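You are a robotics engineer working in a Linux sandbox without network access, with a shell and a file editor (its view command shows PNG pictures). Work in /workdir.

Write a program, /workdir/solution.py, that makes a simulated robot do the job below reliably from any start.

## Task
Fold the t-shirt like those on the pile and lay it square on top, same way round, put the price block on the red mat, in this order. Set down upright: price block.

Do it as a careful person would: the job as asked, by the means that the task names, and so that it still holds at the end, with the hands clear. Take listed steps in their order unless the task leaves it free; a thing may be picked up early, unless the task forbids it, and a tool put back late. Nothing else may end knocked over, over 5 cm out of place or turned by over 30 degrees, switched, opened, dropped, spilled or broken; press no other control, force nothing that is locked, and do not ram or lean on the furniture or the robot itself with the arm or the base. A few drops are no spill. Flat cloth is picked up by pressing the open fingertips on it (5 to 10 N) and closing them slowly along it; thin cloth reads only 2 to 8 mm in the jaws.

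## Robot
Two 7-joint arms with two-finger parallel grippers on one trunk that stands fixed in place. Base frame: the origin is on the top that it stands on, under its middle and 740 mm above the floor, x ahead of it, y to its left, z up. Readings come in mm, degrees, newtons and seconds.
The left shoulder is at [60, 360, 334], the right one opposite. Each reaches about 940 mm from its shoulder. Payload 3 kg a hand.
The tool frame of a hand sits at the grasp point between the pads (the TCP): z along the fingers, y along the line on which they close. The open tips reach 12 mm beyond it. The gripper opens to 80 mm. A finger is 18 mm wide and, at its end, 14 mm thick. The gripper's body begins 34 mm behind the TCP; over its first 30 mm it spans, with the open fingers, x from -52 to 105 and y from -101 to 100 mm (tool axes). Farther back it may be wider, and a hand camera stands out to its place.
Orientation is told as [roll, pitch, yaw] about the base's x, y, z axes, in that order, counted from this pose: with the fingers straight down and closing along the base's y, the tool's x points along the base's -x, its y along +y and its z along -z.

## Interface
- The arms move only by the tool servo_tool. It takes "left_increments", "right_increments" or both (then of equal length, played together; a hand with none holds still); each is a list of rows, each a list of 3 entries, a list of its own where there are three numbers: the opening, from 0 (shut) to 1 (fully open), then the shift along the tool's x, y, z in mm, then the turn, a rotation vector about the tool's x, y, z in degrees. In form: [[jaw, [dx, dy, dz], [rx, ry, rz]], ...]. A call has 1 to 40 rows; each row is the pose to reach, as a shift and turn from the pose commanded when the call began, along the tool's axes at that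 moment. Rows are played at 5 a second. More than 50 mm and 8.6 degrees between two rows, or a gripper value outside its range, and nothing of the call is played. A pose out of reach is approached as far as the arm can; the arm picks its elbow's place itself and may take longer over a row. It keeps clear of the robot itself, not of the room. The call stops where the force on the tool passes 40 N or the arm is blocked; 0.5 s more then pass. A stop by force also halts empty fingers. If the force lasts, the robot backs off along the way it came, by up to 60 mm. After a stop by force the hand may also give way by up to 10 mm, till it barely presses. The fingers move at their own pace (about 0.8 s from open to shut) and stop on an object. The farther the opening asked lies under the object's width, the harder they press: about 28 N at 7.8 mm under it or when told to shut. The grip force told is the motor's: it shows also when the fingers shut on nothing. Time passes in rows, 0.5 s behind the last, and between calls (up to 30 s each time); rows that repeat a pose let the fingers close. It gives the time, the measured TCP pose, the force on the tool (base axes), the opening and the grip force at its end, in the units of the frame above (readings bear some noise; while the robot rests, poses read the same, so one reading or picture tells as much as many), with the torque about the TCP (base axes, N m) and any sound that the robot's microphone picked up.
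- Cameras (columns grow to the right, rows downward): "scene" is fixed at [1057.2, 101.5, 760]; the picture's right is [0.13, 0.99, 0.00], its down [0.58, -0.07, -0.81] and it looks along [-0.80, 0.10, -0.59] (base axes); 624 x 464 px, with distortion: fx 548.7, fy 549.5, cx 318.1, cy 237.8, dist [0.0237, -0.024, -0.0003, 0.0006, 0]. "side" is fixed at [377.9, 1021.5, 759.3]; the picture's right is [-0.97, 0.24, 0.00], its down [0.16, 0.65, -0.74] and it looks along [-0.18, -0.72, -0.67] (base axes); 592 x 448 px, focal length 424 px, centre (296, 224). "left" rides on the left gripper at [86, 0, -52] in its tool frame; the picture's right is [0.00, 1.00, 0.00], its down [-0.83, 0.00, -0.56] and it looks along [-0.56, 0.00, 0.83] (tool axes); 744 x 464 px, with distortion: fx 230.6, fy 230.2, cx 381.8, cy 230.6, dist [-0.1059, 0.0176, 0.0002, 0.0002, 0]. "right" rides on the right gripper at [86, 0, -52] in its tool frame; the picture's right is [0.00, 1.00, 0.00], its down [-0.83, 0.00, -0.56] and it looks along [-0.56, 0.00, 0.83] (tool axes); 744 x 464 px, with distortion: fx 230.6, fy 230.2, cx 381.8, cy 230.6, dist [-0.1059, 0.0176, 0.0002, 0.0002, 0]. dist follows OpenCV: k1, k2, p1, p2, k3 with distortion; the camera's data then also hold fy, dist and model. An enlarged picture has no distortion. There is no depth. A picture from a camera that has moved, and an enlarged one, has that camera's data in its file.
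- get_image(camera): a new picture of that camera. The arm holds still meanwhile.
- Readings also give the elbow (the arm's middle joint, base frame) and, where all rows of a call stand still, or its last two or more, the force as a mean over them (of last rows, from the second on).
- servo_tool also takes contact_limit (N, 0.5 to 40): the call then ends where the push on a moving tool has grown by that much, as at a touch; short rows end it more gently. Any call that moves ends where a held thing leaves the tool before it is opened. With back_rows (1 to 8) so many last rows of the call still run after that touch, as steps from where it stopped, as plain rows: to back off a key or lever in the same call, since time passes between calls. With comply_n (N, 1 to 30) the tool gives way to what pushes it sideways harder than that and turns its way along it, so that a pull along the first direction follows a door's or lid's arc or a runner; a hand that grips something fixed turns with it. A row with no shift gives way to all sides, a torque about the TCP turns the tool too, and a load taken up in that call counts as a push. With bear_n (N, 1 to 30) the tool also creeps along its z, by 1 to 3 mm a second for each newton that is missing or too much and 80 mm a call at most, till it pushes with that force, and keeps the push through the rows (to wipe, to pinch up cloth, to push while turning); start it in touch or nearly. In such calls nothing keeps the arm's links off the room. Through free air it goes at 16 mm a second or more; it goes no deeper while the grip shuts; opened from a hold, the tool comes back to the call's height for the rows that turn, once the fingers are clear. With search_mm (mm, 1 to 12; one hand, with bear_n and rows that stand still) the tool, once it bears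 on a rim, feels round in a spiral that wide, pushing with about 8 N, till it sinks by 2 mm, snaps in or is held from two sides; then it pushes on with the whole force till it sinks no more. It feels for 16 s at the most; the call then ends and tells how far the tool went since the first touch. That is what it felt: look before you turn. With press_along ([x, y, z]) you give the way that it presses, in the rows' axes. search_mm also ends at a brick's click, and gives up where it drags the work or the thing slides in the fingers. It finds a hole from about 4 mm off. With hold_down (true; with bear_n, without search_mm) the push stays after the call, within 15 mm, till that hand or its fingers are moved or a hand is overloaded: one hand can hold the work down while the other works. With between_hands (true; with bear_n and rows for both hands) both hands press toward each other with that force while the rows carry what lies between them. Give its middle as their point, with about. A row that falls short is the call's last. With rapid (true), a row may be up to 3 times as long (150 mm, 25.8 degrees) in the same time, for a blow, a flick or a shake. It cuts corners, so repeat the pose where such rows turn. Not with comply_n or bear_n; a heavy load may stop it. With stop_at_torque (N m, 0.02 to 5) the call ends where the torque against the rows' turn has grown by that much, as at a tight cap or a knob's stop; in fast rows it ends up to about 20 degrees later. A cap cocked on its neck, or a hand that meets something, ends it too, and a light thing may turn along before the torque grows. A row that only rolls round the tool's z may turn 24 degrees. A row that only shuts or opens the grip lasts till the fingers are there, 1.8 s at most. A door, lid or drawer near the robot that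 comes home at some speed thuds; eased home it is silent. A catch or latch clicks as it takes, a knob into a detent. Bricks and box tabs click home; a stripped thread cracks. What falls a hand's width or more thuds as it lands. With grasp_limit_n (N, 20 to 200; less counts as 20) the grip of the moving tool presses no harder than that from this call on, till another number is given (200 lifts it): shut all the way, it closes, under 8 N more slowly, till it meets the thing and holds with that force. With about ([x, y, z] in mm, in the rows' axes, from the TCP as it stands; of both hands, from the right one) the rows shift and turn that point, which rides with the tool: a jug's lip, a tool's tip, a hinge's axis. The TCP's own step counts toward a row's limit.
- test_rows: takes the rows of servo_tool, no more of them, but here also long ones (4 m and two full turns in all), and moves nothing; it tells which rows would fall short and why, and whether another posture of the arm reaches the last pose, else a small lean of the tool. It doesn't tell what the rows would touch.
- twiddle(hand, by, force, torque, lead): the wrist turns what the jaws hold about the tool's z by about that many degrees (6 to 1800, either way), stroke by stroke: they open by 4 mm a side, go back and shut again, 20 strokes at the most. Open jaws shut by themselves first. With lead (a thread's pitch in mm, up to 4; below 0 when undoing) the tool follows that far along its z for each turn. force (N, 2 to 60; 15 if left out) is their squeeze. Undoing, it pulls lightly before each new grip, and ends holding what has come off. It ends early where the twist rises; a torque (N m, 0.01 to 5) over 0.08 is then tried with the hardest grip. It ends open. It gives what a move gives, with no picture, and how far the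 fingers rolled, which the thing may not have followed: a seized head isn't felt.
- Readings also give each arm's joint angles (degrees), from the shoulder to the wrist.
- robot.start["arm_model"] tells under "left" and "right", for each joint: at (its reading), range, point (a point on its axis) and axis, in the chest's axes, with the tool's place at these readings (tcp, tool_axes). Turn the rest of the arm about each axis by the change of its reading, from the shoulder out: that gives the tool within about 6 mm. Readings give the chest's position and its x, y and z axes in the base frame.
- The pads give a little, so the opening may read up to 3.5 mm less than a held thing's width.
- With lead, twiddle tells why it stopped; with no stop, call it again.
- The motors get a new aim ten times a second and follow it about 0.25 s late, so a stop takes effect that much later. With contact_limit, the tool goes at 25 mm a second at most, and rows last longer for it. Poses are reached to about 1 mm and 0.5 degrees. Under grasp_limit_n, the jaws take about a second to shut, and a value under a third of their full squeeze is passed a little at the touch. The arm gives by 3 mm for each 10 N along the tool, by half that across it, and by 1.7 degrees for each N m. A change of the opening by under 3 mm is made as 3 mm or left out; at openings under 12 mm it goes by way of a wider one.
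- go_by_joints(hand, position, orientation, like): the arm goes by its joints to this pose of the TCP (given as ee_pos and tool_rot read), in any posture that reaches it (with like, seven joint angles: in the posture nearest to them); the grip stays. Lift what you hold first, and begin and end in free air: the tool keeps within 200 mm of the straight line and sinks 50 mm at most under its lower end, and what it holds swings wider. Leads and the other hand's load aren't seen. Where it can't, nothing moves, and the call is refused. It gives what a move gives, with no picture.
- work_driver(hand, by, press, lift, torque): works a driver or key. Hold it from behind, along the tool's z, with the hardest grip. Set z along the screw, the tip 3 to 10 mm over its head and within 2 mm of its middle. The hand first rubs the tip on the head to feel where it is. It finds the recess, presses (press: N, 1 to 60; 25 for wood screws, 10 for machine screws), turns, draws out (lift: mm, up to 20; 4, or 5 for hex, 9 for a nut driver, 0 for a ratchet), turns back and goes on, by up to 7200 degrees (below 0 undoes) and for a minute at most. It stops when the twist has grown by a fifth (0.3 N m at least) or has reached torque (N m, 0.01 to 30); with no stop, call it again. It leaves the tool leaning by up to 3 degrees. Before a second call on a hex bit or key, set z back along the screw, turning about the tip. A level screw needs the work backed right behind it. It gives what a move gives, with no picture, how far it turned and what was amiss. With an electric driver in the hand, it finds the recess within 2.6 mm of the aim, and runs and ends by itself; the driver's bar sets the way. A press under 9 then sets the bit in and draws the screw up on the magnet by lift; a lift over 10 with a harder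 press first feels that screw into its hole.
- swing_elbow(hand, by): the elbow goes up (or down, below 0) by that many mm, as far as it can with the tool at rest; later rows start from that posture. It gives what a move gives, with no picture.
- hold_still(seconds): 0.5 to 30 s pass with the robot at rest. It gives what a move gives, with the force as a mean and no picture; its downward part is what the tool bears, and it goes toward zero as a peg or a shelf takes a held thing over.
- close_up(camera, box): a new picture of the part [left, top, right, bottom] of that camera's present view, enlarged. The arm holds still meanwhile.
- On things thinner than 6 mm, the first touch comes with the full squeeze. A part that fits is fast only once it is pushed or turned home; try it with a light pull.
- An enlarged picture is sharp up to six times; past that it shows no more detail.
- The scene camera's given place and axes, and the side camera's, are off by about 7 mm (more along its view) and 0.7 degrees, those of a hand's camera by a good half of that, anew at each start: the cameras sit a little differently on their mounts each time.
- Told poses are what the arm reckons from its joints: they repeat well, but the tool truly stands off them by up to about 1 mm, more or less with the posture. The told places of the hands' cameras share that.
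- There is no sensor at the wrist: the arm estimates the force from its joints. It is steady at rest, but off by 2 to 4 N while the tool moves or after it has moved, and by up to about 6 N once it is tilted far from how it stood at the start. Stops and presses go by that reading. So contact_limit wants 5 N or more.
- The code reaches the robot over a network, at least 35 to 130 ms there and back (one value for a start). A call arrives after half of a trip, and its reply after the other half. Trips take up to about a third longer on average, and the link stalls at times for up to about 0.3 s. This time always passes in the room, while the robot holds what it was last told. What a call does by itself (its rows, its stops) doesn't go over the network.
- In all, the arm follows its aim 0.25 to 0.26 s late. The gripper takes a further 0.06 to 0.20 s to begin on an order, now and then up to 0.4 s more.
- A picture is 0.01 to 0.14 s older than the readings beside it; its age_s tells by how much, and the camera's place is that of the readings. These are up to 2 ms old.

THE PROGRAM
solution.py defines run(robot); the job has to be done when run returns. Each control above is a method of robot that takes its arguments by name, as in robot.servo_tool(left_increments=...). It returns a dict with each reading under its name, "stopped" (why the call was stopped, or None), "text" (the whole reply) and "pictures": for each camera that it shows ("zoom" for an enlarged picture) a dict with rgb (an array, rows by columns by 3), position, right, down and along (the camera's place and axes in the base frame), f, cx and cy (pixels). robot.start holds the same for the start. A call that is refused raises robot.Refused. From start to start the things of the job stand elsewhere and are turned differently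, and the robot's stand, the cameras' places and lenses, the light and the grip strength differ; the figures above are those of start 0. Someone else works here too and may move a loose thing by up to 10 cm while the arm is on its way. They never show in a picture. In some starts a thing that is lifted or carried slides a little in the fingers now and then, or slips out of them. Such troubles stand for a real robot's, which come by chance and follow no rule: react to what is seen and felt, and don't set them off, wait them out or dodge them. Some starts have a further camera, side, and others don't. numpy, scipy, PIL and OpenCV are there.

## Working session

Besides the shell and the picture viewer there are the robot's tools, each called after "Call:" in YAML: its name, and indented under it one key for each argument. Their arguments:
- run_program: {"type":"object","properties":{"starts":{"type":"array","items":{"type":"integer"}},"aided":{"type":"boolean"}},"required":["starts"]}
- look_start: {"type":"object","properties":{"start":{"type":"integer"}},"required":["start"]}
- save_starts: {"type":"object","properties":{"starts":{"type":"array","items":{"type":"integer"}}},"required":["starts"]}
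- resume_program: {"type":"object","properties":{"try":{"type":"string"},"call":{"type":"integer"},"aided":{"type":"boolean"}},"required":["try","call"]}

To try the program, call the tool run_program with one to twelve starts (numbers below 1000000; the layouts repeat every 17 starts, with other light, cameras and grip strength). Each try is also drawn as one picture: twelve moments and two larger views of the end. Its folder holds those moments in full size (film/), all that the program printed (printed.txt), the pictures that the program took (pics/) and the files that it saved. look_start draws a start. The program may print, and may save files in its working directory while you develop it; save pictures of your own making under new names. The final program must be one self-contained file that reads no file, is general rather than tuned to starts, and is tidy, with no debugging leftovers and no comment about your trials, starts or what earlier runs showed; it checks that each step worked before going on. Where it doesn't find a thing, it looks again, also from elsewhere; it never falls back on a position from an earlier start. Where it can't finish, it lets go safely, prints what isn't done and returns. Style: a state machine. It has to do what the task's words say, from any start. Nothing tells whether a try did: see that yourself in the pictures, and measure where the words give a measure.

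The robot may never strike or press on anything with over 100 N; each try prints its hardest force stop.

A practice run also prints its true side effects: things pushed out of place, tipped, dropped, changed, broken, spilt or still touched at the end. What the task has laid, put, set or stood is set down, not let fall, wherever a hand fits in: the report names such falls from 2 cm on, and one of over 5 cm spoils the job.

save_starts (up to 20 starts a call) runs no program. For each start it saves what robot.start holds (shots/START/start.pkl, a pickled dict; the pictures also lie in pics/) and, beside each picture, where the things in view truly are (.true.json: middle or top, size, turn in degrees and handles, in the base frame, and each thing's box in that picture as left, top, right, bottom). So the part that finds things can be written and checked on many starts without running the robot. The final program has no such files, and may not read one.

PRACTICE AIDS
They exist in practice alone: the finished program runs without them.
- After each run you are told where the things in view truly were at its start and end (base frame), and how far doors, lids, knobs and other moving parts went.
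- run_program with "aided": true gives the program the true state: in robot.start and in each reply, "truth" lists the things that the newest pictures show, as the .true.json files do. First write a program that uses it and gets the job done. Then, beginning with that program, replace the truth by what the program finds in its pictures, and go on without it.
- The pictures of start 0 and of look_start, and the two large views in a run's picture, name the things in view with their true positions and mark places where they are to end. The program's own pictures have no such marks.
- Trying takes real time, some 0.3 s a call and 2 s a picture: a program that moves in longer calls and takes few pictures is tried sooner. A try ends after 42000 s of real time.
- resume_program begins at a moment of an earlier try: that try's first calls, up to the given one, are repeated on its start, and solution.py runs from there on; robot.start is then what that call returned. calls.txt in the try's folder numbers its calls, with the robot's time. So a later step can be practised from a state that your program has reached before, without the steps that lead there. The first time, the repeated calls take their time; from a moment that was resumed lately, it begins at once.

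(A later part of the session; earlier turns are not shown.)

```bash
cd /workdir; sed -n 1,300p src/50_job.py
```

```text
# ---------------------------------------------------------------------------- the job

class Job:
    """The state machine. Each state is a method that does one step, checks it and names the next state."""

    PINCH_FORCE = 7.0
    CREASE = {"left": 96.0, "right": 86.0}  # from the shirt's middle line to where each side is turned over
    SLID_OUT = 42.0  # how far the tray stands out from the pile when it is taken
    OVERHANG = 48.0  # how far it stands out over the table's front edge
    NUDGE = 8.0  # how far it is pushed back from there before it is gripped
    JUT = 6.0  # how far the folded shirt is laid out over its fold, so that a finger can lift it
    MOST_REPEATS, MOST_RESTARTS, MOST_TRIES = 5, 6, 30

    def __init__(self, robot):
        self.body = Body(robot)
        self.grey, self.misalignment = {}, {}  # of each camera
        self.edge = None  # x of the table's front edge
        self.pile = self.home = None  # the pile's top shirt as it lies on the pile, and as it lay at first
        self.tray = self.aside = None  # that shirt while it is borrowed, and the y at which it may wait
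        self.mat = self.block_place = None
        self.shirt_place = np.array([280.0, 0.0])  # where to look first
        self.layout = self.packet = None  # the t-shirt lying flat, and folded
        self.holder = self.dropped = None  # the hand that it hangs from, and where that hand let go
        self.span = 0.0  # between the hands that hold it out
        self.swaps = 0  # changes of hand that are due before it is spread
        self.regrips = self.layings = 0
        self.tries, self.repeats = collections.Counter(), 0  # of each state, and of this one in a row
        self.undone = [FOLD, STACK, PLACE]

    # ------------------------------------------------------------------------ looking

    def picture(self, camera):
        """A new picture, with what is known of the camera's colour cast and its seat on the mount."""
        picture = Picture(self.body.call("get_image", camera=camera)["pictures"][camera], self.grey.get(camera))
        picture.position -= self.misalignment.get(camera, np.zeros(2)) @ picture.frame[:2]
        self.grey[camera] = picture.grey
        return picture

    def look_down(self, xy, height=490.0, yaws=(0, 45, -45, 90, -90)):
        """A picture from a hand's camera that looks straight down on a place."""
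        hand = OTHER[self.holder] if self.holder else "left" if xy[1] > -230 else "right"
        xy = np.array([xy[0], SIDE[hand] * max(SIDE[hand] * xy[1], -230)])
        options = [[Way(at(xy + 42 * direction(yaw), height - 91), tool(yaw, 34))] for yaw in yaws]
        self.body.begin(self.body.plan({hand: options}, {hand: [0.4 * abs(yaw) for yaw in yaws]}))
        if self.body.jaw[hand] < 1:
            self.body.move({hand: [Way(jaw=1.0, rows=2)]})
        return self.picture(hand)

    def search(self, name, finder, near=None, height=490.0):
        """Looks for a thing where it was last seen, then all along the table."""
        places = [np.array([300.0, y]) for y in (620, 0, -400, 330)]
        for place in ([] if near is None else [near]) + places:
            found = finder(self.look_down(place, height if place is near else 490.0))
            if found is not None and np.linalg.norm(self.within_view(found.centre) - place) > 0.3 * height:
                found = finder(self.look_down(self.within_view(found.centre), height))
            if found is not None:
                return found
        raise Setback("the %s was not found" % name)

    @staticmethod
    def within_view(xy):
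        """The nearest place that a hand's camera can get above."""
        return np.array([max(xy[0], 170.0), xy[1]])

    def find_shirt(self, picture, z):
        return find_shirt(picture, self.edge, [slab for slab in (self.pile, self.tray) if slab], z)

    def see_shirt(self, z=4.0):
        shirt = self.search("shirt", lambda picture: self.find_shirt(picture, z), self.shirt_place)
        self.shirt_place = np.array([np.clip(shirt.centre[0], 260, 400), shirt.centre[1]])
        return shirt

    def see_slab(self, near, base):
        return self.search("pile's top shirt", lambda picture: find_slab(picture, self.edge, base, near),
                           self.within_view(near + [50, 0]))

    def see_sun(self, near, z):
        return self.search("shirt's print", lambda picture: find_sun(picture, self.edge, z, near),
                           self.within_view(near))

    def see_mat(self, near=None):
        return self.search("red mat", lambda picture: find_mat(picture, self.edge), near)

    def see_block(self):
        """Finds the price block from high up, then measures it from close by."""
        def finder(picture):
            return find_block(picture, self.edge)

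        near = np.array([self.edge - 110, self.pile.centre[1] + 80]) if self.block_place is None else self.block_place
        block = self.search("price block", finder, self.search("price block", finder, near).centre, 290.0)
        self.block_place = block.centre
        return block

    # ------------------------------------------------------------------------ gripping

    def shut(self, hands, slowly=False, **options):
        """Shuts the grippers and checks that each has something in it."""
        body = self.body
        for _ in range(4):
            ways = {hand: [Way(jaw=body.jaw[hand] / 2), Way(jaw=0)] if slowly else [Way(jaw=0, rows=3)]
                    for hand in hands}
            if body.move(ways, may_stop=True, **options) and min(map(body.grip, hands)) > 2.5:
                break
        if not all(map(body.holds, hands)):
            raise Missed("the fingers shut on nothing")

    def pinch(self, plan, opening=0.4, lift=14):
        """Begins a plan whose second waypoint lies just above flat cloth, and pinches the cloth up there."""
        body, above = self.body, {hand: ways[1].position for hand, ways in plan.ways.items()}
        body.begin(plan)
        body.move({hand: [Way(p + 20 * UP, jaw=opening), Way(p, step=20)] for hand, p in above.items()})
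        body.move({hand: [Way(p + 7.5 * body.axes(hand)[:, 2], step=1.5)] for hand, p in above.items()},
                  may_stop=True, contact_limit=10)
        body.move({hand: [Way(rows=5)] for hand in above}, may_stop=True, bear_n=self.PINCH_FORCE)
        self.shut(list(above), slowly=True, bear_n=self.PINCH_FORCE)
        self.carry({hand: [Way(body.position(hand) + lift * UP, step=14)] for hand in above}, Missed, may_stop=True)

    def carry(self, ways, failure=Setback, **options):
        """Moves hands that hold something, and checks that those that stay shut still hold it."""
        self.body.move(ways, **options)
        if any(self.body.jaw[hand] == 0 and not self.body.holds(hand) for hand in ways):
            raise failure("it slipped out of the fingers")

    def let_go(self):
        """Lowers what the hands hold to the table, opens them and draws them back."""
        body = self.body

        def move(ways, **options):
            if ways:
                body.move(ways, may_stop=True, **options)

        def places(hands):
            return [(hand, body.position(hand)) for hand in hands]

        holding = [hand for hand in HANDS if body.holds(hand)]
        move({hand: [Way([np.clip(p[0], 290, self.edge - 70), p[1], 170], step=30)]
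              for hand, p in places(holding) if p[2] > 190})
        move({hand: [Way(at(p, min(p[2], 18 if body.gap(hand) > 20 else 45)))] for hand, p in places(holding)},
             contact_limit=9)
        busy = [hand for hand, p in places(HANDS) if body.jaw[hand] == 0 or p[2] < 130]
        move({hand: [Way(jaw=min(max(body.jaw[hand], body.gap(hand) / 80 + 0.3), 1.0), rows=3)] for hand in busy})
        back = {hand: p - 50 * body.axes(hand)[:, 2] for hand, p in places(busy)}
        move({hand: [Way(p, step=20), Way(at(p, max(p[2], 150)))] for hand, p in back.items()})
        self.holder = None

    # ------------------------------------------------------------------------ states: getting to know the table

    def survey(self):
        """Lets each hand's camera see the table's colour, then finds the front edge, the mat and the pile."""
        self.look_down(np.array([300.0, -400.0]))
        self.look_down(np.array([300.0, 330.0]))
        self.edge = self.body.room.front_edge = self.measure_front_edge()
        self.align_camera()
        self.pile = self.search("pile", lambda picture: find_slab(picture, self.edge, 2 * Slab.THICKNESS))
        self.home = self.pile
        return self.clear_front if self.home.is_in_the_middle() else self.lift_heap

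    def measure_front_edge(self):
        for y in (0.0, 300.0, -200.0):
            picture = self.look_down(np.array([610.0, y]), 260)
            seen = find_rim(picture, Grid((300, 700), (y - 200, y + 200), 1.0), 0)
            felt = seen and self.feel_front_edge(seen, 250.0)
            if felt:
                return felt
        raise Setback("the table's front edge was not found")

    def feel_front_edge(self, seen, y):
        """Touches the table's rim with the side of the shut fingers."""
        start = np.array([seen + 9 + 18, y, FINGERTIP - 14])
        self.body.room.front_edge = seen
        self.body.begin(self.body.plan({"left": [[Way(start + [10, 0, 90], tool(0))]]}))
        self.body.move({"left": [Way(jaw=0), Way(start, step=25), Way(rows=2)]})
        touched = not self.body.move({"left": [Way(start - [45, 0, 0], step=1.6)]}, may_stop=True, contact_limit=7)
        felt = self.body.position("left")[0] - 9
        self.body.move({"left": [Way(start), Way(start + [0, 0, 90], jaw=1.0)]})
        return felt if touched and felt < seen + 12 else None

    def table_reach(self, y):
        """How far toward `y` the table reaches on the left."""
        picture = self.look_down(np.array([self.edge - 70, y + 130]), 230)
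        rim = find_rim(picture, Grid((self.edge - 130, self.edge - 10), (y - 200, y + 130), 1.0), 1)
        return y if rim is None else min(y, rim - 5)

    def align_camera(self):
        """Finds the mat, and from two views of it half a turn apart, how the left camera sits on its mount."""
        self.mat = self.see_mat()
        pictures = [self.look_down(self.mat.centre, yaws=[yaw]) for yaw in (90, -90)]
        first, second = (find_mat(picture, self.edge) for picture in pictures)
        if first and second:
            turned = pictures[0].frame[:2, :2] - pictures[1].frame[:2, :2]
            error = np.linalg.solve(turned.T, first.centre - second.centre)
            self.misalignment["left"] = self.misalignment.get("left", 0) + error
            self.mat.centre = (first.centre + second.centre) / 2

    # ------------------------------------------------------------------------ states: from the heap to a flat shirt

    @staticmethod
    def hanging_place(hand):
        return np.array([350.0, 140.0 * SIDE[hand], 690.0])

    @staticmethod
    def pinches(shirt, tip):
        """The ways to pinch the shirt just inside a point of its outline, as (waypoints, yaw, cost)."""
        inward = inward_from(shirt, tip)
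        for twist, pitch in itertools.product(range(-180, 180, 30), (0, 15, -15, 28, -28)):
            axes = tool(heading(inward) + twist, pitch)
            hover = at(tip + 25 * inward, 2) - (FINGERTIP + 9 + 0.2 * abs(pitch)) * axes[:, 2]
            yield ([Way(hover + 60 * UP, axes), Way(hover)], heading(inward) + twist,
                   0.35 * abs(wrap(twist, 180)) + 0.5 * abs(pitch))

    def on_table(self, shirt):
        """The part of the shirt's outline that has the table under it."""
        return shirt.outline[shirt.outline[:, 0] < self.edge - 12]

    def far_corner(self, shirt, bearing):
        return max(self.on_table(shirt), key=lambda point: point @ direction(bearing))

    def lift(self, hand, shirt, tip, swaps):
        """Takes the shirt by one point and lets it hang from there."""
        goal, options, costs = self.hanging_place(hand), [], []
        for ways, yaw, cost in self.pinches(shirt, tip):
            options.append(ways + [Way(at(tip + 0.3 * (goal[:2] - tip), 200)), Way(goal, tool(yaw))])
            costs.append(cost)
        plan = self.body.plan({hand: options}, {hand: costs})
        self.pinch(plan, 0.5)
        self.holder, self.swaps, self.regrips = hand, swaps, 0
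        self.layout = self.packet = None
        self.undone = [FOLD, STACK, PLACE]
        self.carry(plan.part(2))
        return self.make_room() or self.take_tip

    def make_room(self):
        """The state that clears the middle of the table, if anything lies there."""
        if self.tray is not None and self.tray.is_in_the_middle():
            return self.fetch_tray if self.home.is_in_the_middle() else self.return_tray
        return self.shove_pile_aside if self.pile.is_in_the_middle() else None

    def lift_heap(self):
        """Takes up the crumpled shirt by the end that is likeliest a sleeve."""
        heap = self.see_shirt(10.0)
        return self.lift("right", heap, find_lobe(heap), 0)

    def start_over(self):
        """Takes up a shirt that lies wrong: by its better sleeve if it lies open, else by either corner in turn."""
        shirt = self.see_shirt(8.0)
        folded, printed, count = self.layout is not None, shirt.sun is not None, self.tries[self.start_over]
        hand = "right" if self.make_room() else HANDS[count % 2]
        if folded or shirt.area < 0.75 * SHIRT_WIDTH * SHIRT_LENGTH:
            corner = self.far_corner(shirt, SIDE[hand] * (145 if folded and printed else 65))
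            return self.lift(hand, shirt, corner, 1 + folded)
        sleeves = {hand: self.far_corner(shirt, side * (-65 if printed else 65)) for hand, side in SIDE.items()}
        if count < 3 and not self.make_room():
            hand = max(HANDS, key=lambda hand: abs(sleeves[hand][1] - shirt.centre[1]))
        return self.lift(hand, shirt, sleeves[hand], 0)

    def lay_out(self):
        """Drags the hanging shirt out along the table and lets it go, so that its lowest end lies free."""
        side = SIDE[self.holder]
        self.look_down(np.array([300.0, -540.0 * side]))
        self.hang_at([270, -240 * side, 590], [270, -240 * side, 500], [385, 310 * side, 75], lean=35)
        self.dropped, self.shirt_place = self.body.position(self.holder)[:2], np.array([310.0, 0.0])
        self.let_go()
        return self.lift_far_end

    def lift_far_end(self):
        """Takes the dragged-out shirt by the end that hung lowest."""
        shirt = self.see_shirt(8.0)
        tip = max(self.on_table(shirt), key=lambda point: np.linalg.norm(point - self.dropped))
        return self.lift("left" if self.dropped[1] < 0 else "right", shirt, tip, max(self.swaps - 1, 0))

    def take_sleeves(self, shirt, corners):
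        """Takes a shirt that lies on its diagonal by the free sleeve and by the far corner across from it."""
        free = HANDS[np.argmin([corner[0] for corner in corners])]
        tips = {free: corners[HANDS.index(free)], OTHER[free]: self.far_corner(shirt, -65 * SIDE[free])}
        apart = tips["left"] - tips["right"]
        self.span, swing = np.clip(np.linalg.norm(apart) - 20, 300, 375), 90 - heading(apart)
        options, costs = {}, {}
        for hand, side in SIDE.items():
            goal, options[hand], costs[hand] = np.array([340, side * self.span / 2]), [], []
            for (ways, yaw, cost), share in itertools.product(self.pinches(shirt, tips[hand]), (1, 0)):
                options[hand].append(ways + [Way(at((ways[1].position[:2] + goal) / 2, 220)),
                                             Way(at(goal, 440), tool(yaw + share * swing))])
                costs[hand].append(cost + 5 * (1 - share))
        plan = self.body.plan(options, costs)
        self.pinch(plan, 0.5)
        self.holder, self.regrips = OTHER[free], self.regrips + 1
        self.carry(plan.part(2))
        return self.spread_hem

    def see_tips(self, hand, level, again=False):
        """Looks up at the hanging shirt from three places at height `level` with the free hand's camera."""
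        side, holder = SIDE[hand], self.body.position(self.holder)
        ways = [Way(at(holder[:2] + [x, side * y], level), tool(-side * (90 + a), -75), 1.0)
                for x, y, a in ((215, 140, 35), (120, 215, 18), (0, 240, 0))]
        if again and self.body.position(hand)[0] < ways[1].position[0]:
            ways.reverse()
        plan = self.body.plan({hand: [ways]}, placed=[hand] if again else [])
        if not again:
            self.body.begin(plan)
        pictures = []
```

```bash
cd /workdir; sed -n 301,552p src/50_job.py
```

```text
        for way in ways:
            if np.linalg.norm(way.position - self.body.position(hand)) > 10 or self.body.jaw[hand] < 1:
                self.body.move({hand: [way]})
            pictures.append(self.picture(hand))
        tips = find_hanging_tips(pictures, holder)
        if not tips:
            raise Setback("the hanging shirt was not seen")
        return tips

    def spin(self, hand, angle):
        """Turns a hanging shirt about the vertical, whichever way round the wrist allows."""
        axes, angles = self.body.here(hand).axes, (angle, angle - 360 * np.sign(angle))
        options = [[Way(axes=turn(UP, a * k / 8) @ axes) for k in range(1, 9)] for a in angles]
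        plan = self.body.plan({hand: options}, {hand: [0.05 * abs(a) for a in angles]}, placed=[hand])
        steps = int(abs(angles[plan.option[hand]]) / 20) + 1
        self.body.spin_by(hand, angles[plan.option[hand]], steps)

    def choose_tip(self, tips, axis):
        """Of the lowest tips, the sleeve: it hangs nearer the middle than the hem's corner, which curls round it."""
        low = tips[:1] if self.swaps or self.repeats else [tip for tip in tips if tip[2] < tips[0][2] + 30]
        outward = unit(np.mean(low, 0)[:2] - axis)
        return min(low, key=lambda tip: (tip[:2] - axis) @ (outward - SIDE[self.holder] * leftward(outward)))

    @staticmethod
    def free_side(tip, tips, axis):
        """The heading from which a tip can be reached past the others."""
        away = sum((unit((tip - other)[:2]) for other in tips if other is not tip), np.zeros(2))
        return heading(unit(away) + unit(tip[:2] - axis))

    def take_tip(self):
        """The free hand takes one of the hanging shirt's low tips; after a miss, from below and by more cloth."""
        hand, holder = OTHER[self.holder], self.body.position(self.holder)
        side, axis, level = SIDE[hand], holder[:2], holder[2] - 420
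        tips = self.see_tips(hand, level)
        if tips[0][2] < level - 10:
            level = max(tips[0][2] - 50, 160.0)
            tips = self.see_tips(hand, level, again=True)
        tip = self.choose_tip(tips, axis)
        free_side = self.free_side(tip, tips, axis)
        if abs(wrap(free_side - 75 * side)) > 30 and np.linalg.norm(tip[:2] - axis) + 40 * len(tips) > 80:
            self.spin(self.holder, wrap(75 * side - free_side))
            tips = self.see_tips(hand, level, again=True)
            tip = self.choose_tip(tips, axis)
            free_side = self.free_side(tip, tips, axis)
        self.span = min(holder[2] - tip[2] - 60, 430.0)
        bearings, options = side * np.array([45, 60, 75, 90, 105]), []
        for bearing in bearings:
            axes = tool(bearing + 180, -80)
            goal = tip + 14 * UP + self.repeats * (7 * UP + 7 * axes[:, 2])
            below = goal - 45 * self.repeats * UP
            ready = Way(below - 110 * axes[:, 2], axes, 1.0 if self.repeats else 0.8)
            options.append([ready, Way(below, step=25), Way(goal, step=20)])
        plan = self.body.plan({hand: options}, {hand: 0.4 * np.abs(wrap(bearings - free_side))}, placed=[hand])
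        self.body.move(plan.ways)
        try:
            self.shut([hand])
        except Missed:
            self.body.move({hand: [Way(jaw=0.8, rows=2), plan.ways[hand][0]]})
            return self.lay_out if self.repeats else self.take_tip
        return self.spread_hem

    def hang_at(self, *places, lean=0.0):
        """Carries the hanging shirt through the places, with the fingers down or leaning toward the other arm."""
        hand, twists = self.holder, (0, 40, -40, 80, -80)
        yaw, leaning = heading(self.body.here(hand).axes[:, 1]) - 90, turn([-SIDE[hand], 0, 0], lean)
        options = [[Way(place, leaning @ tool(yaw + twist), step=40) for place in places] for twist in twists]
        self.carry(self.body.plan({hand: options}, {hand: 0.1 * np.abs(twists)}, placed=[hand]).ways)

    def hang_from(self, hand):
        """The other hand lets go, and this one lifts the shirt to where it hangs free."""
        free, self.holder = OTHER[hand], hand
        self.body.move({free: [Way(jaw=1.0, rows=3), Way(self.body.position(free) + [0, 70 * SIDE[free], 40])]})
        self.hang_at(self.hanging_place(hand))
        return self.take_tip

    def spread_hem(self):
        """Holds the shirt out between the hands and drags it down so that its lower edge lies free."""
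        near, far = 195.0, self.edge - 55
        shift, options, costs = 20 * SIDE[OTHER[self.holder]], {}, {}
        for hand, side in SIDE.items():
            upright = tool(heading(self.body.here(hand).axes[:, 1]) - 90)
            options[hand], costs[hand] = [], []
            for twist, tilt in itertools.product((0, -40, 40, -80, 80), (30, 45, 60)):
                def axes(share):
                    return turn([0, 1, 0], share * tilt) @ turn(UP, twist) @ upright
                y, lift = side * self.span / 2 + shift, 0 if hand == self.holder else 24
                options[hand].append([
                    Way([340, y, 440 + lift], axes(0.4)), Way([near, y, 385 + lift], axes(1), step=35),
                    Way([near, y, 330 + lift], step=25), Way([near + 85, y, 250 + lift], step=25),
                    Way([near + 170, y, 168 + lift], axes(0.5), step=25), Way([far, y, 115], axes(0.3), step=25),
                    Way([far - 8, 0.92 * y, 55], axes(0.2), step=25), Way(jaw=0.6, rows=2),
                    Way([far + 12, 0.92 * y, 170])])
                costs[hand].append(0.15 * abs(twist) + 0.1 * tilt)
        plan = self.body.plan(options, costs, placed=HANDS)
        self.body.move(plan.part(0, 1))
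        holding = [hand for hand in HANDS if self.body.holds(hand)]
        if not holding:
            raise Setback("the shirt slipped out of the fingers")
        if len(holding) == 1:
            return self.hang_from(holding[0])
        if self.swaps:
            self.swaps -= 1
            return self.hang_from(OTHER[self.holder])
        self.carry(plan.part(1))
        self.holder, self.shirt_place, self.layings = None, np.array([300.0, 0.0]), 0
        return self.lay_flat

    def lay_flat(self):
        """Lifts the shirt by its hem corners and draws it over the front edge, toward the robot."""
        shirt = self.see_shirt()
        near = NearEdge(shirt)
        corners = near.corners
        if near.is_shoulder and self.regrips < 2 and not self.layings:
            return self.take_sleeves(shirt, corners)
        if not near.is_hem:
            raise Setback("the hem does not lie free")
        across = unit(corners[0] - corners[1])
        inward, yaw = -leftward(across), heading(across) - 90
        slants = (0, 0), (0, 12), (20, 15), (35, 22), (35, 30)
        edge, options, costs = self.edge, {}, {}
        for (hand, side), corner in zip(SIDE.items(), corners):
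            spot, y, end = corner - 22 * side * across + 22 * inward, 134 * side, edge - 338
            options[hand], costs[hand] = [], []
            for (twist, swing), last in itertools.product(slants, (15, 25, 35)):
                axes = jaws_along_x(side, 0, side * swing, yaw + side * twist)
                hover = at(spot, 2) - (FINGERTIP + 8 + 0.2 * swing) * axes[:, 2]
                options[hand].append([
                    Way(hover + 43 * UP, axes), Way(hover),
                    Way([max(spot[0] + 60, edge - 140), (y + spot[1]) / 2, 170]),
                    Way([edge - 80, y, 330], jaws_along_x(side)), Way([edge - 30, y, 470]), Way([edge + 60, y, 450]),
                    Way([edge + 60, y, 250]), Way([edge + 10, y, 80]),
                    Way([edge - 100, y, 45], jaws_along_x(side, last), step=35),
                    Way([end, y, 22 + 0.4 * last], step=30), Way(jaw=0.4, rows=3),
                    Way([end + 10, y, 62], jaws_along_x(side, 40)), Way([end + 140, y, 130])])
                costs[hand].append(0.7 * swing + 0.1 * twist + 0.2 * last)
        plan = self.body.plan(options, costs)
        self.pinch(plan)
        self.carry(plan.part(2, 6))
        self.carry(plan.part(6))
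        self.shirt_place, self.layings = np.array([edge - 130, 0.0]), self.layings + 1
        return self.measure_shirt

    # ------------------------------------------------------------------------ states: folding

    def measure_shirt(self):
        """Checks that the shirt lies flat, print down, sleeves out, and with its shoulders over the front edge."""
        shirt = self.see_shirt()
        layout = Layout(shirt)
        if shirt.sun is not None:
            raise Setback("the shirt lies with its print up")
        sleeves = [max(layout.reach(side, along) for along in range(270, 380, 10)) for side in (1, -1)]
        if min(sleeves) < 176:
            raise Setback("a sleeve is turned in")
        if layout.widths.min() < SHIRT_WIDTH - 40 or not 330 < self.edge - layout.hem[0] < layout.length - 8:
            if self.layings > 1:
                raise Setback("the shirt does not lie flat")
            return self.lay_flat
        self.layout = layout
        return self.fold_left_side

    def fold_left_side(self):
        self.fold_side("left")
        return self.fold_right_side

    def fold_right_side(self):
        self.fold_side("right")
        return self.fold_in_half

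    def sleeve_spot(self, side):
        """Where to pinch a sleeve: how far from the hem, and how far from the middle line."""
        layout = self.layout
        stations = np.arange(280.0, min(335.0, self.edge - 40 - layout.hem[0]), 4.0)
        reach = ndimage.minimum_filter1d([layout.reach(side, along) for along in stations], 5)
        best = np.argmax(reach - 0.15 * np.abs(stations - 315))
        return stations[best], reach[best] - 16 - 5 * self.repeats

    def fold_side(self, own):
        """Two hands, one at the hem and one at the sleeve, turn a side over toward the middle."""
        layout, side, crease = self.layout, SIDE[own], self.CREASE[own]
        retry = self.repeats % 3
        near = max(22.0, 105 - layout.hem[0]) + 10 * retry
        spots = {OTHER[own]: (near, layout.reach(side, near) - 14 - 3 * retry), own: self.sleeve_spot(side)}
        options, costs = {}, {}
        for hand, (along, out) in spots.items():
            radius, options[hand], costs[hand] = out - crease, [], []
            for yaw, pitch, lean in itertools.product((0, 180), (0, -12, 12, -22, 22), (20, 0)):
                axes, spot = tool(heading(layout.along) + yaw, pitch), layout.point(along, side * out)
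                ways = [Way(at(spot, 70), axes), Way(at(spot, 22))]
                for angle in range(30, 181, 30):
                    x, z = direction(angle)
                    leaning = turn(at(layout.along, 0), side * lean * max(-x, 0)) @ axes
                    height = 6 + 0.85 * radius * z + (8 + lean / 3) * (angle > 140)
                    ways.append(tip_at(at(layout.point(along, side * (crease + radius * x)), height), leaning, step=20))
                end = ways[-1].position - at(15 * side * layout.across, 0)
                ways += [Way(jaw=0.4, rows=3), Way(end + 10 * UP, step=12), Way(end + at(10 * layout.along, 50), axes),
                         Way(end + at(90 * layout.along, 90))]
                options[hand].append(ways)
                costs[hand].append(0.3 * abs(pitch) - 0.5 * lean)
        plan = self.body.plan(options, costs)
        self.pinch(plan)
        self.carry(plan.part(2))

    def fold_in_half(self):
        """Takes the shoulders where they overhang the front edge and folds them back onto the hem."""
        strip = Layout(self.see_shirt(8.0))
        if max(strip.reach(side, along) for side in (1, -1) for along in range(0, 400, 10)) > FOLDED_WIDTH / 2 + 16:
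            raise Setback("a side of the shirt is not turned in")
        edge, yaw = self.edge, heading(strip.along)
        crease, options, costs = edge + 12, {}, {}
        for hand, side in SIDE.items():
            out = side * np.clip(strip.reach(side, edge - 5 - strip.hem[0]) - 7 - 8 * self.repeats, 48, 68)
            gripped = (edge - strip.point(0, out)[0]) / strip.along[0]
            radius = np.clip(gripped - 200, 185, 198)
            start = strip.point(gripped, out)
            shift = out * strip.across[0]
            options[hand], costs[hand] = [], []
            for last, swing in itertools.product((-25, -12, 0, 12), (0, 8, 16)):
                def way(x, z, tilt, **more):
                    axes = jaws_along_x(side, tilt, -side * swing, yaw)
                    return tip_at(at(start + (x - edge) * strip.along, z), axes, **more)
                ways = [way(edge + 45, 30, 62), way(edge + 2, 4, 62, step=15), way(edge + 40, 32, 50, step=20)]
                ways.insert(0, Way(ways[0].position + [10, 50 * side, 60], ways[0].axes, 1.0))
                arc = ((28, 35, 1.0), (55, 30, 0.96), (80, 25, 0.92),
                       (105, min(15, last + 25), 0.88), (130, min(10, last + 25), 0.86))
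                for angle, tilt, share in arc:
                    x, z = share * radius * direction(angle)
                    ways.append(way(crease + shift + x, 10 + z, tilt, step=30))
                end_x = crease + shift - (radius - 32)
                ways += [way(end_x + 18, 75, last, step=25), way(end_x, 32, last, step=15), Way(jaw=0.5, rows=3),
                         way(end_x - 22, 42, last, step=10), way(end_x - 22, 100, last), way(end_x + 50, 160, last)]
                options[hand].append(ways)
                costs[hand].append(0.3 * (last + 25) + 0.6 * swing)
        plan = self.body.plan(options, costs)
        self.body.begin(plan)
        self.body.move(plan.part(0, 3))
        self.shut(HANDS)
        self.carry(plan.part(3, 7))
        self.carry(plan.part(7, 11))
        self.carry(plan.part(11))
        self.shirt_place = np.array([edge - 80, strip.point(400)[1]])
        return self.check_packet

    def check_packet(self):
        """Measures the folded shirt; one that is not neat is opened and folded anew."""
        packet = self.packet = Packet(self.see_shirt(12.0))
        if not packet.is_neat(2 * self.tries[self.start_over] + 6 * (self.tray is not None)):
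            raise Setback("the shirt is not folded neatly")
        self.undone = [STACK, PLACE]
        if self.tray is None:
            return self.clear_front
        return self.load_tray if self.tray.is_in_the_middle() else self.fetch_tray
```

```bash
cd /workdir; cat src/60_pile.py; grep -n "prints()" src/*
```

```text
    # ------------------------------------------------------------------------ states: onto the pile

    def clear_front(self):
        """Sets the price block aside if it stands where the hands or the cloth have to pass."""
        self.pile = self.see_slab(self.pile.centre, self.pile.base)
        block = self.see_block()
        spot = self.spot_behind_tray(block) if self.home.is_in_the_middle() else self.spot_beside_pile(block)
        if spot is None:
            return self.slide_tray_out
        self.move_block(block, spot, 0.0)
        return self.clear_front

    def spot_beside_pile(self, block):
        """The nearest place that leaves the hand room to reach under the pile's top shirt."""
        def in_the_way(xy, margin):
            along, across = self.pile.local(xy)
            return along < 390 and abs(across) < 80 + margin

        if not in_the_way(block.centre, 0):
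            return None
        shifts = sorted(range(-300, 301, 10), key=abs)
        spots = [np.array([self.edge - 50, block.centre[1] + shift]) for shift in shifts]
        spots = [spot for spot in spots if not in_the_way(spot, 20) and np.linalg.norm(spot - self.mat.centre) > 100]
        reach = self.table_reach(spots[0][1] + 55)
        return min(spots, key=lambda spot: spot[1] + 55 > reach)

    def spot_behind_tray(self, block):
        """With the pile in the middle, tray and block wait at the table's left end while the t-shirt is folded."""
        self.aside = self.aside or max(self.table_reach(560.0) - 100, 370.0)
        spot = np.array([self.edge + self.OVERHANG - Slab.LENGTH - 52, self.aside + 40])
        return spot if np.linalg.norm(block.centre - spot) > 20 else None

    def slide_tray_out(self):
        """Pushes the pile's top shirt forward from behind, so that a finger can get under its fold."""
        pile = self.pile
        tray = self.see_slab(pile.centre, pile.base)
        short = self.SLID_OUT - pile.local(tray.centre)[0]
        if short < 8:
            return self.fetch_tray
        options, costs = [], []
        for offset, swing, tilt, side in itertools.product((0, 25, 50, 70), (0, 12, 24), (0, -10, 10), (-1, 1)):
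            axes = jaws_along_x(side, tilt, -swing, tray.angle)
            contact = tray.point(-Slab.LENGTH / 2 - 4, offset)
            push = (tray.centre - contact) / (Slab.LENGTH / 2 + 4)

            def way(forward, z, **more):
                return tip_at(at(contact - 14 * tray.along + forward * push, tray.base + z), axes, **more)
            options.append([way(-16, 68), way(-16, 9, step=20), way(short, 9, step=8),
                            way(short - 8, 9), way(short - 8, 78)])
            costs.append(0.2 * (offset + swing + abs(tilt)))
        plan = self.body.plan({"left": options}, {"left": costs})
        self.body.begin(plan)
        self.body.move({"left": [Way(jaw=0, rows=3)]})
        self.body.move(plan.ways)
        return self.slide_tray_out

    def ferry(self, source, target, height):
        """Carries the tray between the pile and the table's front edge, by its fold and with no cloth in the grip."""
        if source.base:
            take, depth = source.hook, 28
        else:
            source = Slab(source.point(-self.NUDGE), source.angle, 0)
            take, depth = source.scoop, min(31, source.point(Slab.LENGTH / 2)[0] - self.edge - 5)
        if depth < 25:
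            raise Setback("the tray does not overhang the front edge")
        options = []
        for side in (1, -1):
            ways = take(side, depth)
            for slab, out, step in ((source, False, 12), (source, True, 22), (target, True, 22), (target, False, 22)):
                over = Slab([max(slab.centre[0], 295), slab.centre[1]], slab.angle / 2, 0) if out else slab
                ways.append(over.way(side, 0, 4, Slab.THICKNESS, depth, 0, height - over.base, step=step))
            options.append(ways + target.release(side, depth))
        plan, held = self.body.plan({"left": options}), len(take(1, depth))
        self.body.begin(plan)
        self.body.move(plan.part(0, held))
        try:
            self.shut(["left"])
            if abs(self.body.gap("left") - Slab.SQUEEZED) > 3:
                raise Missed("the fingers do not hold the tray alone")
        except Missed:
            back = plan.ways["left"][held - 2::-1]
            self.body.move({"left": [Way(jaw=back[-1].jaw, rows=4)] + back})
            raise
        self.carry(plan.part(held, held + 1))
        self.carry(plan.part(held + 1, held + 4))
        self.carry(plan.part(held + 4, held + 6))
        self.body.move(plan.part(held + 6))

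    def fetch_tray(self):
        """Lays the pile's top shirt at the front edge: beside the folded one, or well aside while there is none."""
        last = self.tray or self.pile
        tray = self.see_slab(last.centre, last.base)
        if self.tray is None and self.pile.local(tray.centre)[0] < self.SLID_OUT - 12:
            return self.slide_tray_out
        y = self.aside if self.packet is None else self.packet.centre[1] + 235
        desk = Slab([self.edge + self.OVERHANG - Slab.LENGTH / 2, y], 0, 0)
        self.ferry(tray, desk, 150)
        self.tray = desk
        if self.packet is not None:
            return self.check_packet
        return self.lift_heap if self.holder is None else self.take_tip

    def load_tray(self):
        """Lifts the folded shirt by both ends of its fold and lays it on the tray, collar first."""
        packet = self.packet
        tray = self.tray = self.see_slab(self.tray.centre, 0)
        options, costs = {}, {}
        for hand, side in SIDE.items():
            across = packet.sides.mean() + 70 * side
            end = (self.edge + 2 - packet.point(0, across)[0]) / packet.along[0]
            gripped = packet.length / 2 - end
            hanging = max(packet.length, packet.sun_to_fold + 120) - gripped
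            if gripped < 8:
                raise Setback("the fold does not overhang the front edge")
            grip, goal = packet.point(end, across), tray.point(Slab.LENGTH / 2 + self.JUT - gripped, 70 * side)
            options[hand], costs[hand] = [], []
            for first, tilt, second, last in itertools.product((0, 12), (15, 30, 45), (0, 15, 30), (35, 45)):
                def way(xy, z, tilt, yaw, swing, **more):
                    return tip_at(at(xy, z), jaws_along_x(side, tilt, -side * swing, yaw), **more)

                def taking(forward, z, tilt, **more):
                    return way(grip + forward * packet.along, z, tilt, packet.angle, first, **more)

                def laying(forward, z, tilt, **more):
                    return way(goal + forward * tray.along, Slab.THICKNESS + z, tilt, tray.angle, second, **more)
                ready = taking(43, 34, 62)
                options[hand].append([
                    Way(ready.position + [10, 50 * side, 60], ready.axes, 1.0),
                    ready, taking(0, 8, 62, step=15), taking(-5, 50, 45, step=20),
                    taking(-50, 150, 20, step=25), taking(-110, hanging + 70, 5, step=25),
                    laying(-hanging - 25, hanging + 48, tilt, step=30),
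                    laying(-hanging - 19, hanging + 14, tilt, step=15),
                    laying(21 - hanging, hanging - 18, max(tilt, 20), step=15),
                    laying(-0.53 * hanging, 0.63 * hanging, max(tilt, 30), step=20),
                    laying(-40, 60, last, step=20), laying(0, 19, last, step=15),
                    laying(0, 28, last, jaw=0.35, rows=3), laying(gripped + 22, 28, last, step=12),
                    laying(gripped + 30, 130, 30)])
                costs[hand].append(0.5 * first + 0.3 * (tilt + second + 45 - last))
        plan = self.body.plan(options, costs)
        self.body.begin(plan)
        self.body.move(plan.part(0, 3))
        self.shut(HANDS)
        self.carry(plan.part(3, 7))
        self.carry(plan.part(7, 12))
        self.carry(plan.part(12))
        self.see_sun(tray.centre, Slab.THICKNESS + 20)
        return self.shove_pile_home if self.home.is_in_the_middle() else self.return_tray

    def shirt_offset(self, slab):
        """How far the folded shirt that lies on a pressed one is from being flush with its fold and its sides."""
        packet = self.packet
        sun = slab.local(self.see_sun(slab.centre, slab.base + Slab.THICKNESS + 20).centre)
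        return sun + [min(packet.sun_to_fold, 114) - Slab.LENGTH / 2, packet.sides.mean() - packet.sun[1]]

    def return_tray(self):
        """Takes the tray back to the pile, with the folded shirt on it."""
        self.ferry(self.tray, Slab(self.pile.point(self.SLID_OUT - 10), self.pile.angle, self.pile.base), 160)
        self.tray = None
        return self.push_tray_home

    def push_tray_home(self):
        """Pushes the tray back till it is flush with the shirts under it."""
        pile, options, costs = self.pile, [], []
        for yaw, lean in itertools.product((0, 180), (30, 40, 20)):
            axes = tool(pile.angle + yaw, lean * np.cos(np.radians(yaw)))

            def way(forward, z, **more):
                return tip_at(at(pile.point(Slab.LENGTH / 2 + forward), pile.base + z), axes, **more)
            options.append([way(110, 80, jaw=1.0), way(110, 11), way(4, 11, step=8), way(35, 13), way(50, 100)])
            costs.append(0.4 * abs(lean - 30))
        plan = self.body.plan({"left": options}, {"left": costs})
        self.body.begin(plan)
        self.body.move(plan.ways)
        return self.square_shirt if self.holder is None else self.take_tip

    def square_shirt(self):
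        """Checks that the folded shirt's edges lie over those of the pile; if not, draws it there by its fold."""
        pile, top = self.pile, 3 * Slab.THICKNESS
        offset = self.shirt_offset(pile)
        if offset[0] > -14 and abs(offset[1]) < 12 or offset[0] > 10 or self.repeats > 4:
            stray = self.find_shirt(self.look_down(self.within_view(pile.centre)), 8.0)
            if stray is None and -20 < offset[0] < 30 and abs(offset[1]) < 20:
                self.undone.remove(STACK)
            return self.put_block
        opening, forward = ((26, 0), (40, 4), (52, 8), (40, -8), (64, 0))[self.repeats if offset[0] < -25 else 0]
        fold = pile.point(Slab.LENGTH / 2 + offset[0] - 8 + forward, offset[1])
        goal = pile.point(Slab.LENGTH / 2 - 3 + forward)
        options, costs = [], []
        for side, swing, tilt in itertools.product((1, -1), (0, -10, 10, -20, 20, -30), (0, 8)):
            axes = jaws_along_x(side, tilt, swing, pile.angle)

            def way(xy, z, **more):
                return tip_at(at(xy, top + z), axes, **more)
            hover = way(fold, 8).position - 12 * axes[:, 2]
            options.append([Way(hover + 55 * UP, axes), Way(hover), way(goal, 10 + 0.1 * abs(swing), step=6),
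                            Way(jaw=0.3, rows=3), way(goal, 80, step=20)])
            costs.append(1.6 * abs(swing) + 1.5 * tilt)
        plan = self.body.plan({"left": options}, {"left": costs})
        self.pinch(plan, opening / 80, 7)
        self.carry(plan.part(2))
        return self.square_shirt

    # ------------------------------------------------------------------------ states: a pile in the middle of the table

    def see_rest_of_pile(self):
        """Finds the pile while its top shirt is borrowed."""
        rest = self.see_slab(self.pile.centre, Slab.THICKNESS)
        self.pile = Slab(rest.centre, rest.angle, self.home.base)

    def shove(self, goal):
        """Pushes what is left of the pile toward a pose with two open fingers, as far as one hand reaches."""
        body, (side, path) = self.body, self.pile.shoved_to(goal)
        behind = 8 + (FOLDED_WIDTH if side % 180 else Slab.LENGTH) / 2

        def way(slab, gap, offset=0, flip=0):
            ahead = direction(slab.angle + side)
            xy = slab.centre - (behind + gap) * ahead + offset * leftward(ahead)
            return Way(at(xy, 19), tool(slab.angle + side + flip), step=20 if gap > 0 else 10)

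        choices = list(itertools.product((0, 14, -14), (0, 180)))
        free = [hand for hand in HANDS if hand != self.holder]
        for count, hand in itertools.product(range(len(path), 1, -2), free):
            options = [[way(path[0], 12, *choice)] + [way(slab, -5, *choice) for slab in path[:count]]
                       for choice in choices]
            options = [[Way(ways[0].position + [35, 0, 80], ways[0].axes)] + ways for ways in options]
            with contextlib.suppress(NoRoom):
                plan = body.plan({hand: options}, {hand: [abs(offset) + flip / 18 for offset, flip in choices]})
                if plan.clearance > 0:
                    break
        else:
            return False
        body.begin(plan)
        body.move({hand: [Way(jaw=1.0, rows=3)]})
        body.move(plan.ways, may_stop=True)
        self.pile = min(path, key=lambda slab: np.linalg.norm(way(slab, -5).position - body.position(hand)))
        clear = body.position(hand) - at(15 * direction(self.pile.angle + side), 0)
        body.move({hand: [Way(clear), Way(clear + [30, 0, 90])]})
        return True

    def shove_pile_aside(self):
        """Pushes the pile to the right, while the right hand holds the t-shirt out of the way."""
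        if not self.repeats:
            self.hang_at(np.array([400.0, -570.0, 640.0]))
        self.see_rest_of_pile()
        if not self.pile.is_in_the_middle():
            self.body.rest("left")
            self.hang_at(self.hanging_place("right"))
            return self.take_tip
        if not self.shove(Slab([self.edge - 100, -430], 0, 0)):
            raise NoRoom("the pile cannot be pushed aside")
        return self.shove_pile_aside

    def shove_pile_home(self):
        """Pushes the pile back to where it stood."""
        self.see_rest_of_pile()
        away = np.linalg.norm(self.pile.centre - self.home.centre)
        if away > 20 + 2 * self.repeats and self.shove(self.home):
            return self.shove_pile_home
        if away > 45:
            self.undone.append("put the pile back where it stood")
        return self.return_tray

    # ------------------------------------------------------------------------ states: the price block

    def move_block(self, block, goal, level):
        """Carries the price block low over the table and sets it down on a surface at height `level`."""
        grip, options, costs, widths = 17.0, [], [], []
        choices = itertools.product((0, 90, 180, 270), (0, 20, -20, 35), range(-90, 91, 30), (0, 50))
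        for offset, pitch, spin, bow in choices:
            width = BLOCK_SIZE[0] if offset % 180 else BLOCK_SIZE[1]
            yaw, middle = block.angle + offset, (block.centre + goal) / 2 + [bow, 0]
            options.append([
                Way(at(block.centre, 140), tool(yaw, max(pitch, 0)), 1.0), Way(at(block.centre, 105), tool(yaw, pitch)),
                Way(at(block.centre, 58), jaw=min((width + 32) / 80, 1.0)), Way(at(block.centre, grip)),
                Way(at(block.centre, grip + 17), step=10),
                Way(at(middle, grip + 17), tool(yaw + spin / 2, pitch), step=25),
                Way(at(goal, grip + 17), tool(yaw + spin, pitch), step=25), Way(at(goal, grip + level - 8)),
                Way(at(goal, 140))])
            askew = abs(wrap(block.angle + spin, 90))
            costs.append(0.2 * (width + abs(pitch) + askew) + 0.05 * (abs(spin) + bow))
            widths.append(width)
        self.body.room.pile, self.body.room.pile_top = self.pile, 3 * Slab.THICKNESS + (38 if level else 0)
        try:
            plan = self.body.plan({"left": options}, {"left": costs})
            self.body.begin(plan)
        finally:
            self.body.room.pile = None
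        width = widths[plan.option["left"]]
        again = find_block(self.picture("left"), self.edge)
        if self.repeats < 2 and (again is None or np.linalg.norm(again.centre - block.centre) > 11):
            raise Missed("the price block is no longer where it was seen")
        self.body.move(plan.part(1, 3))
        self.body.move(plan.part(3, 4), contact_limit=8)
        self.shut(["left"])
        if abs(self.body.gap("left") - width) > 6:
            raise Missed("the price block sits askew in the fingers")
        self.block_place = goal
        self.carry(plan.part(4, 7), contact_limit=9)
        if self.body.move(plan.part(7, 8), may_stop=True, contact_limit=7):
            self.block_place = block.centre
            self.carry({"left": plan.ways["left"][6:3:-1]})
            raise Setback("nothing was felt under the price block")
        self.body.move({"left": [Way(jaw=min((width + 18) / 80, 1.0), rows=4), Way(at(goal, 140), step=25)]})

    def put_block(self):
        """Carries the price block to the mat, till it is seen to stand in its middle."""
        self.mat = self.see_mat(self.mat.centre)
        block = self.see_block()
        if np.abs(self.mat.local(block.centre)).max() < 10:
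            self.undone.remove(PLACE)
            return None
        self.move_block(block, self.mat.centre, MAT_SIZE[2])
        return self.put_block

    # ------------------------------------------------------------------------ the machine

    def after(self, state, setback):
        """The state that follows a setback: the same one again, a new start with the shirt, or none."""
        folding = (self.lift_heap, self.start_over, self.lay_out, self.lift_far_end, self.take_tip, self.spread_hem,
                   self.lay_flat, self.measure_shirt, self.fold_left_side, self.fold_right_side, self.fold_in_half,
                   self.check_packet)
        start_over = self.start_over if self.tries[self.start_over] < self.MOST_RESTARTS else None
        if state == self.load_tray:
            return self.check_packet if self.tries[state] % 3 else start_over
        if state == self.shove_pile_aside:
            return start_over
        harmless = isinstance(setback, Missed) or state not in folding + (self.fetch_tray, self.return_tray)
        if harmless and self.repeats < self.MOST_REPEATS:
            return state
        return start_over if state in folding else None

    def step(self, state):
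        """Runs one state and gives the next; after a setback the hands are first emptied and drawn back."""
        self.tries[state] += 1
        try:
            return state()
        except (Setback, ValueError, IndexError) as setback:  # the latter two: an outline that cannot be measured
            print("Setback in %s: %s" % (state.__name__, setback))
            with contextlib.suppress(Setback):
                self.let_go()
            return self.after(state, setback)

    def run(self):
        state = self.survey
        while state is not None and self.tries[state] < self.MOST_TRIES:
            following = self.step(state)
            state, self.repeats = following, self.repeats + 1 if following == state else 0
        with contextlib.suppress(Setback):
            self.let_go()
        if self.tray is not None:
            self.undone.append("put the pile's top shirt back")
        print("Not done: %s." % "; ".join(self.undone) if self.undone else "The job is done.")


def run(robot):
    Job(robot).run()
src/40_find.py:101:             for sun, waves in Overhead(picture, base + Slab.THICKNESS, front_edge).prints()
```

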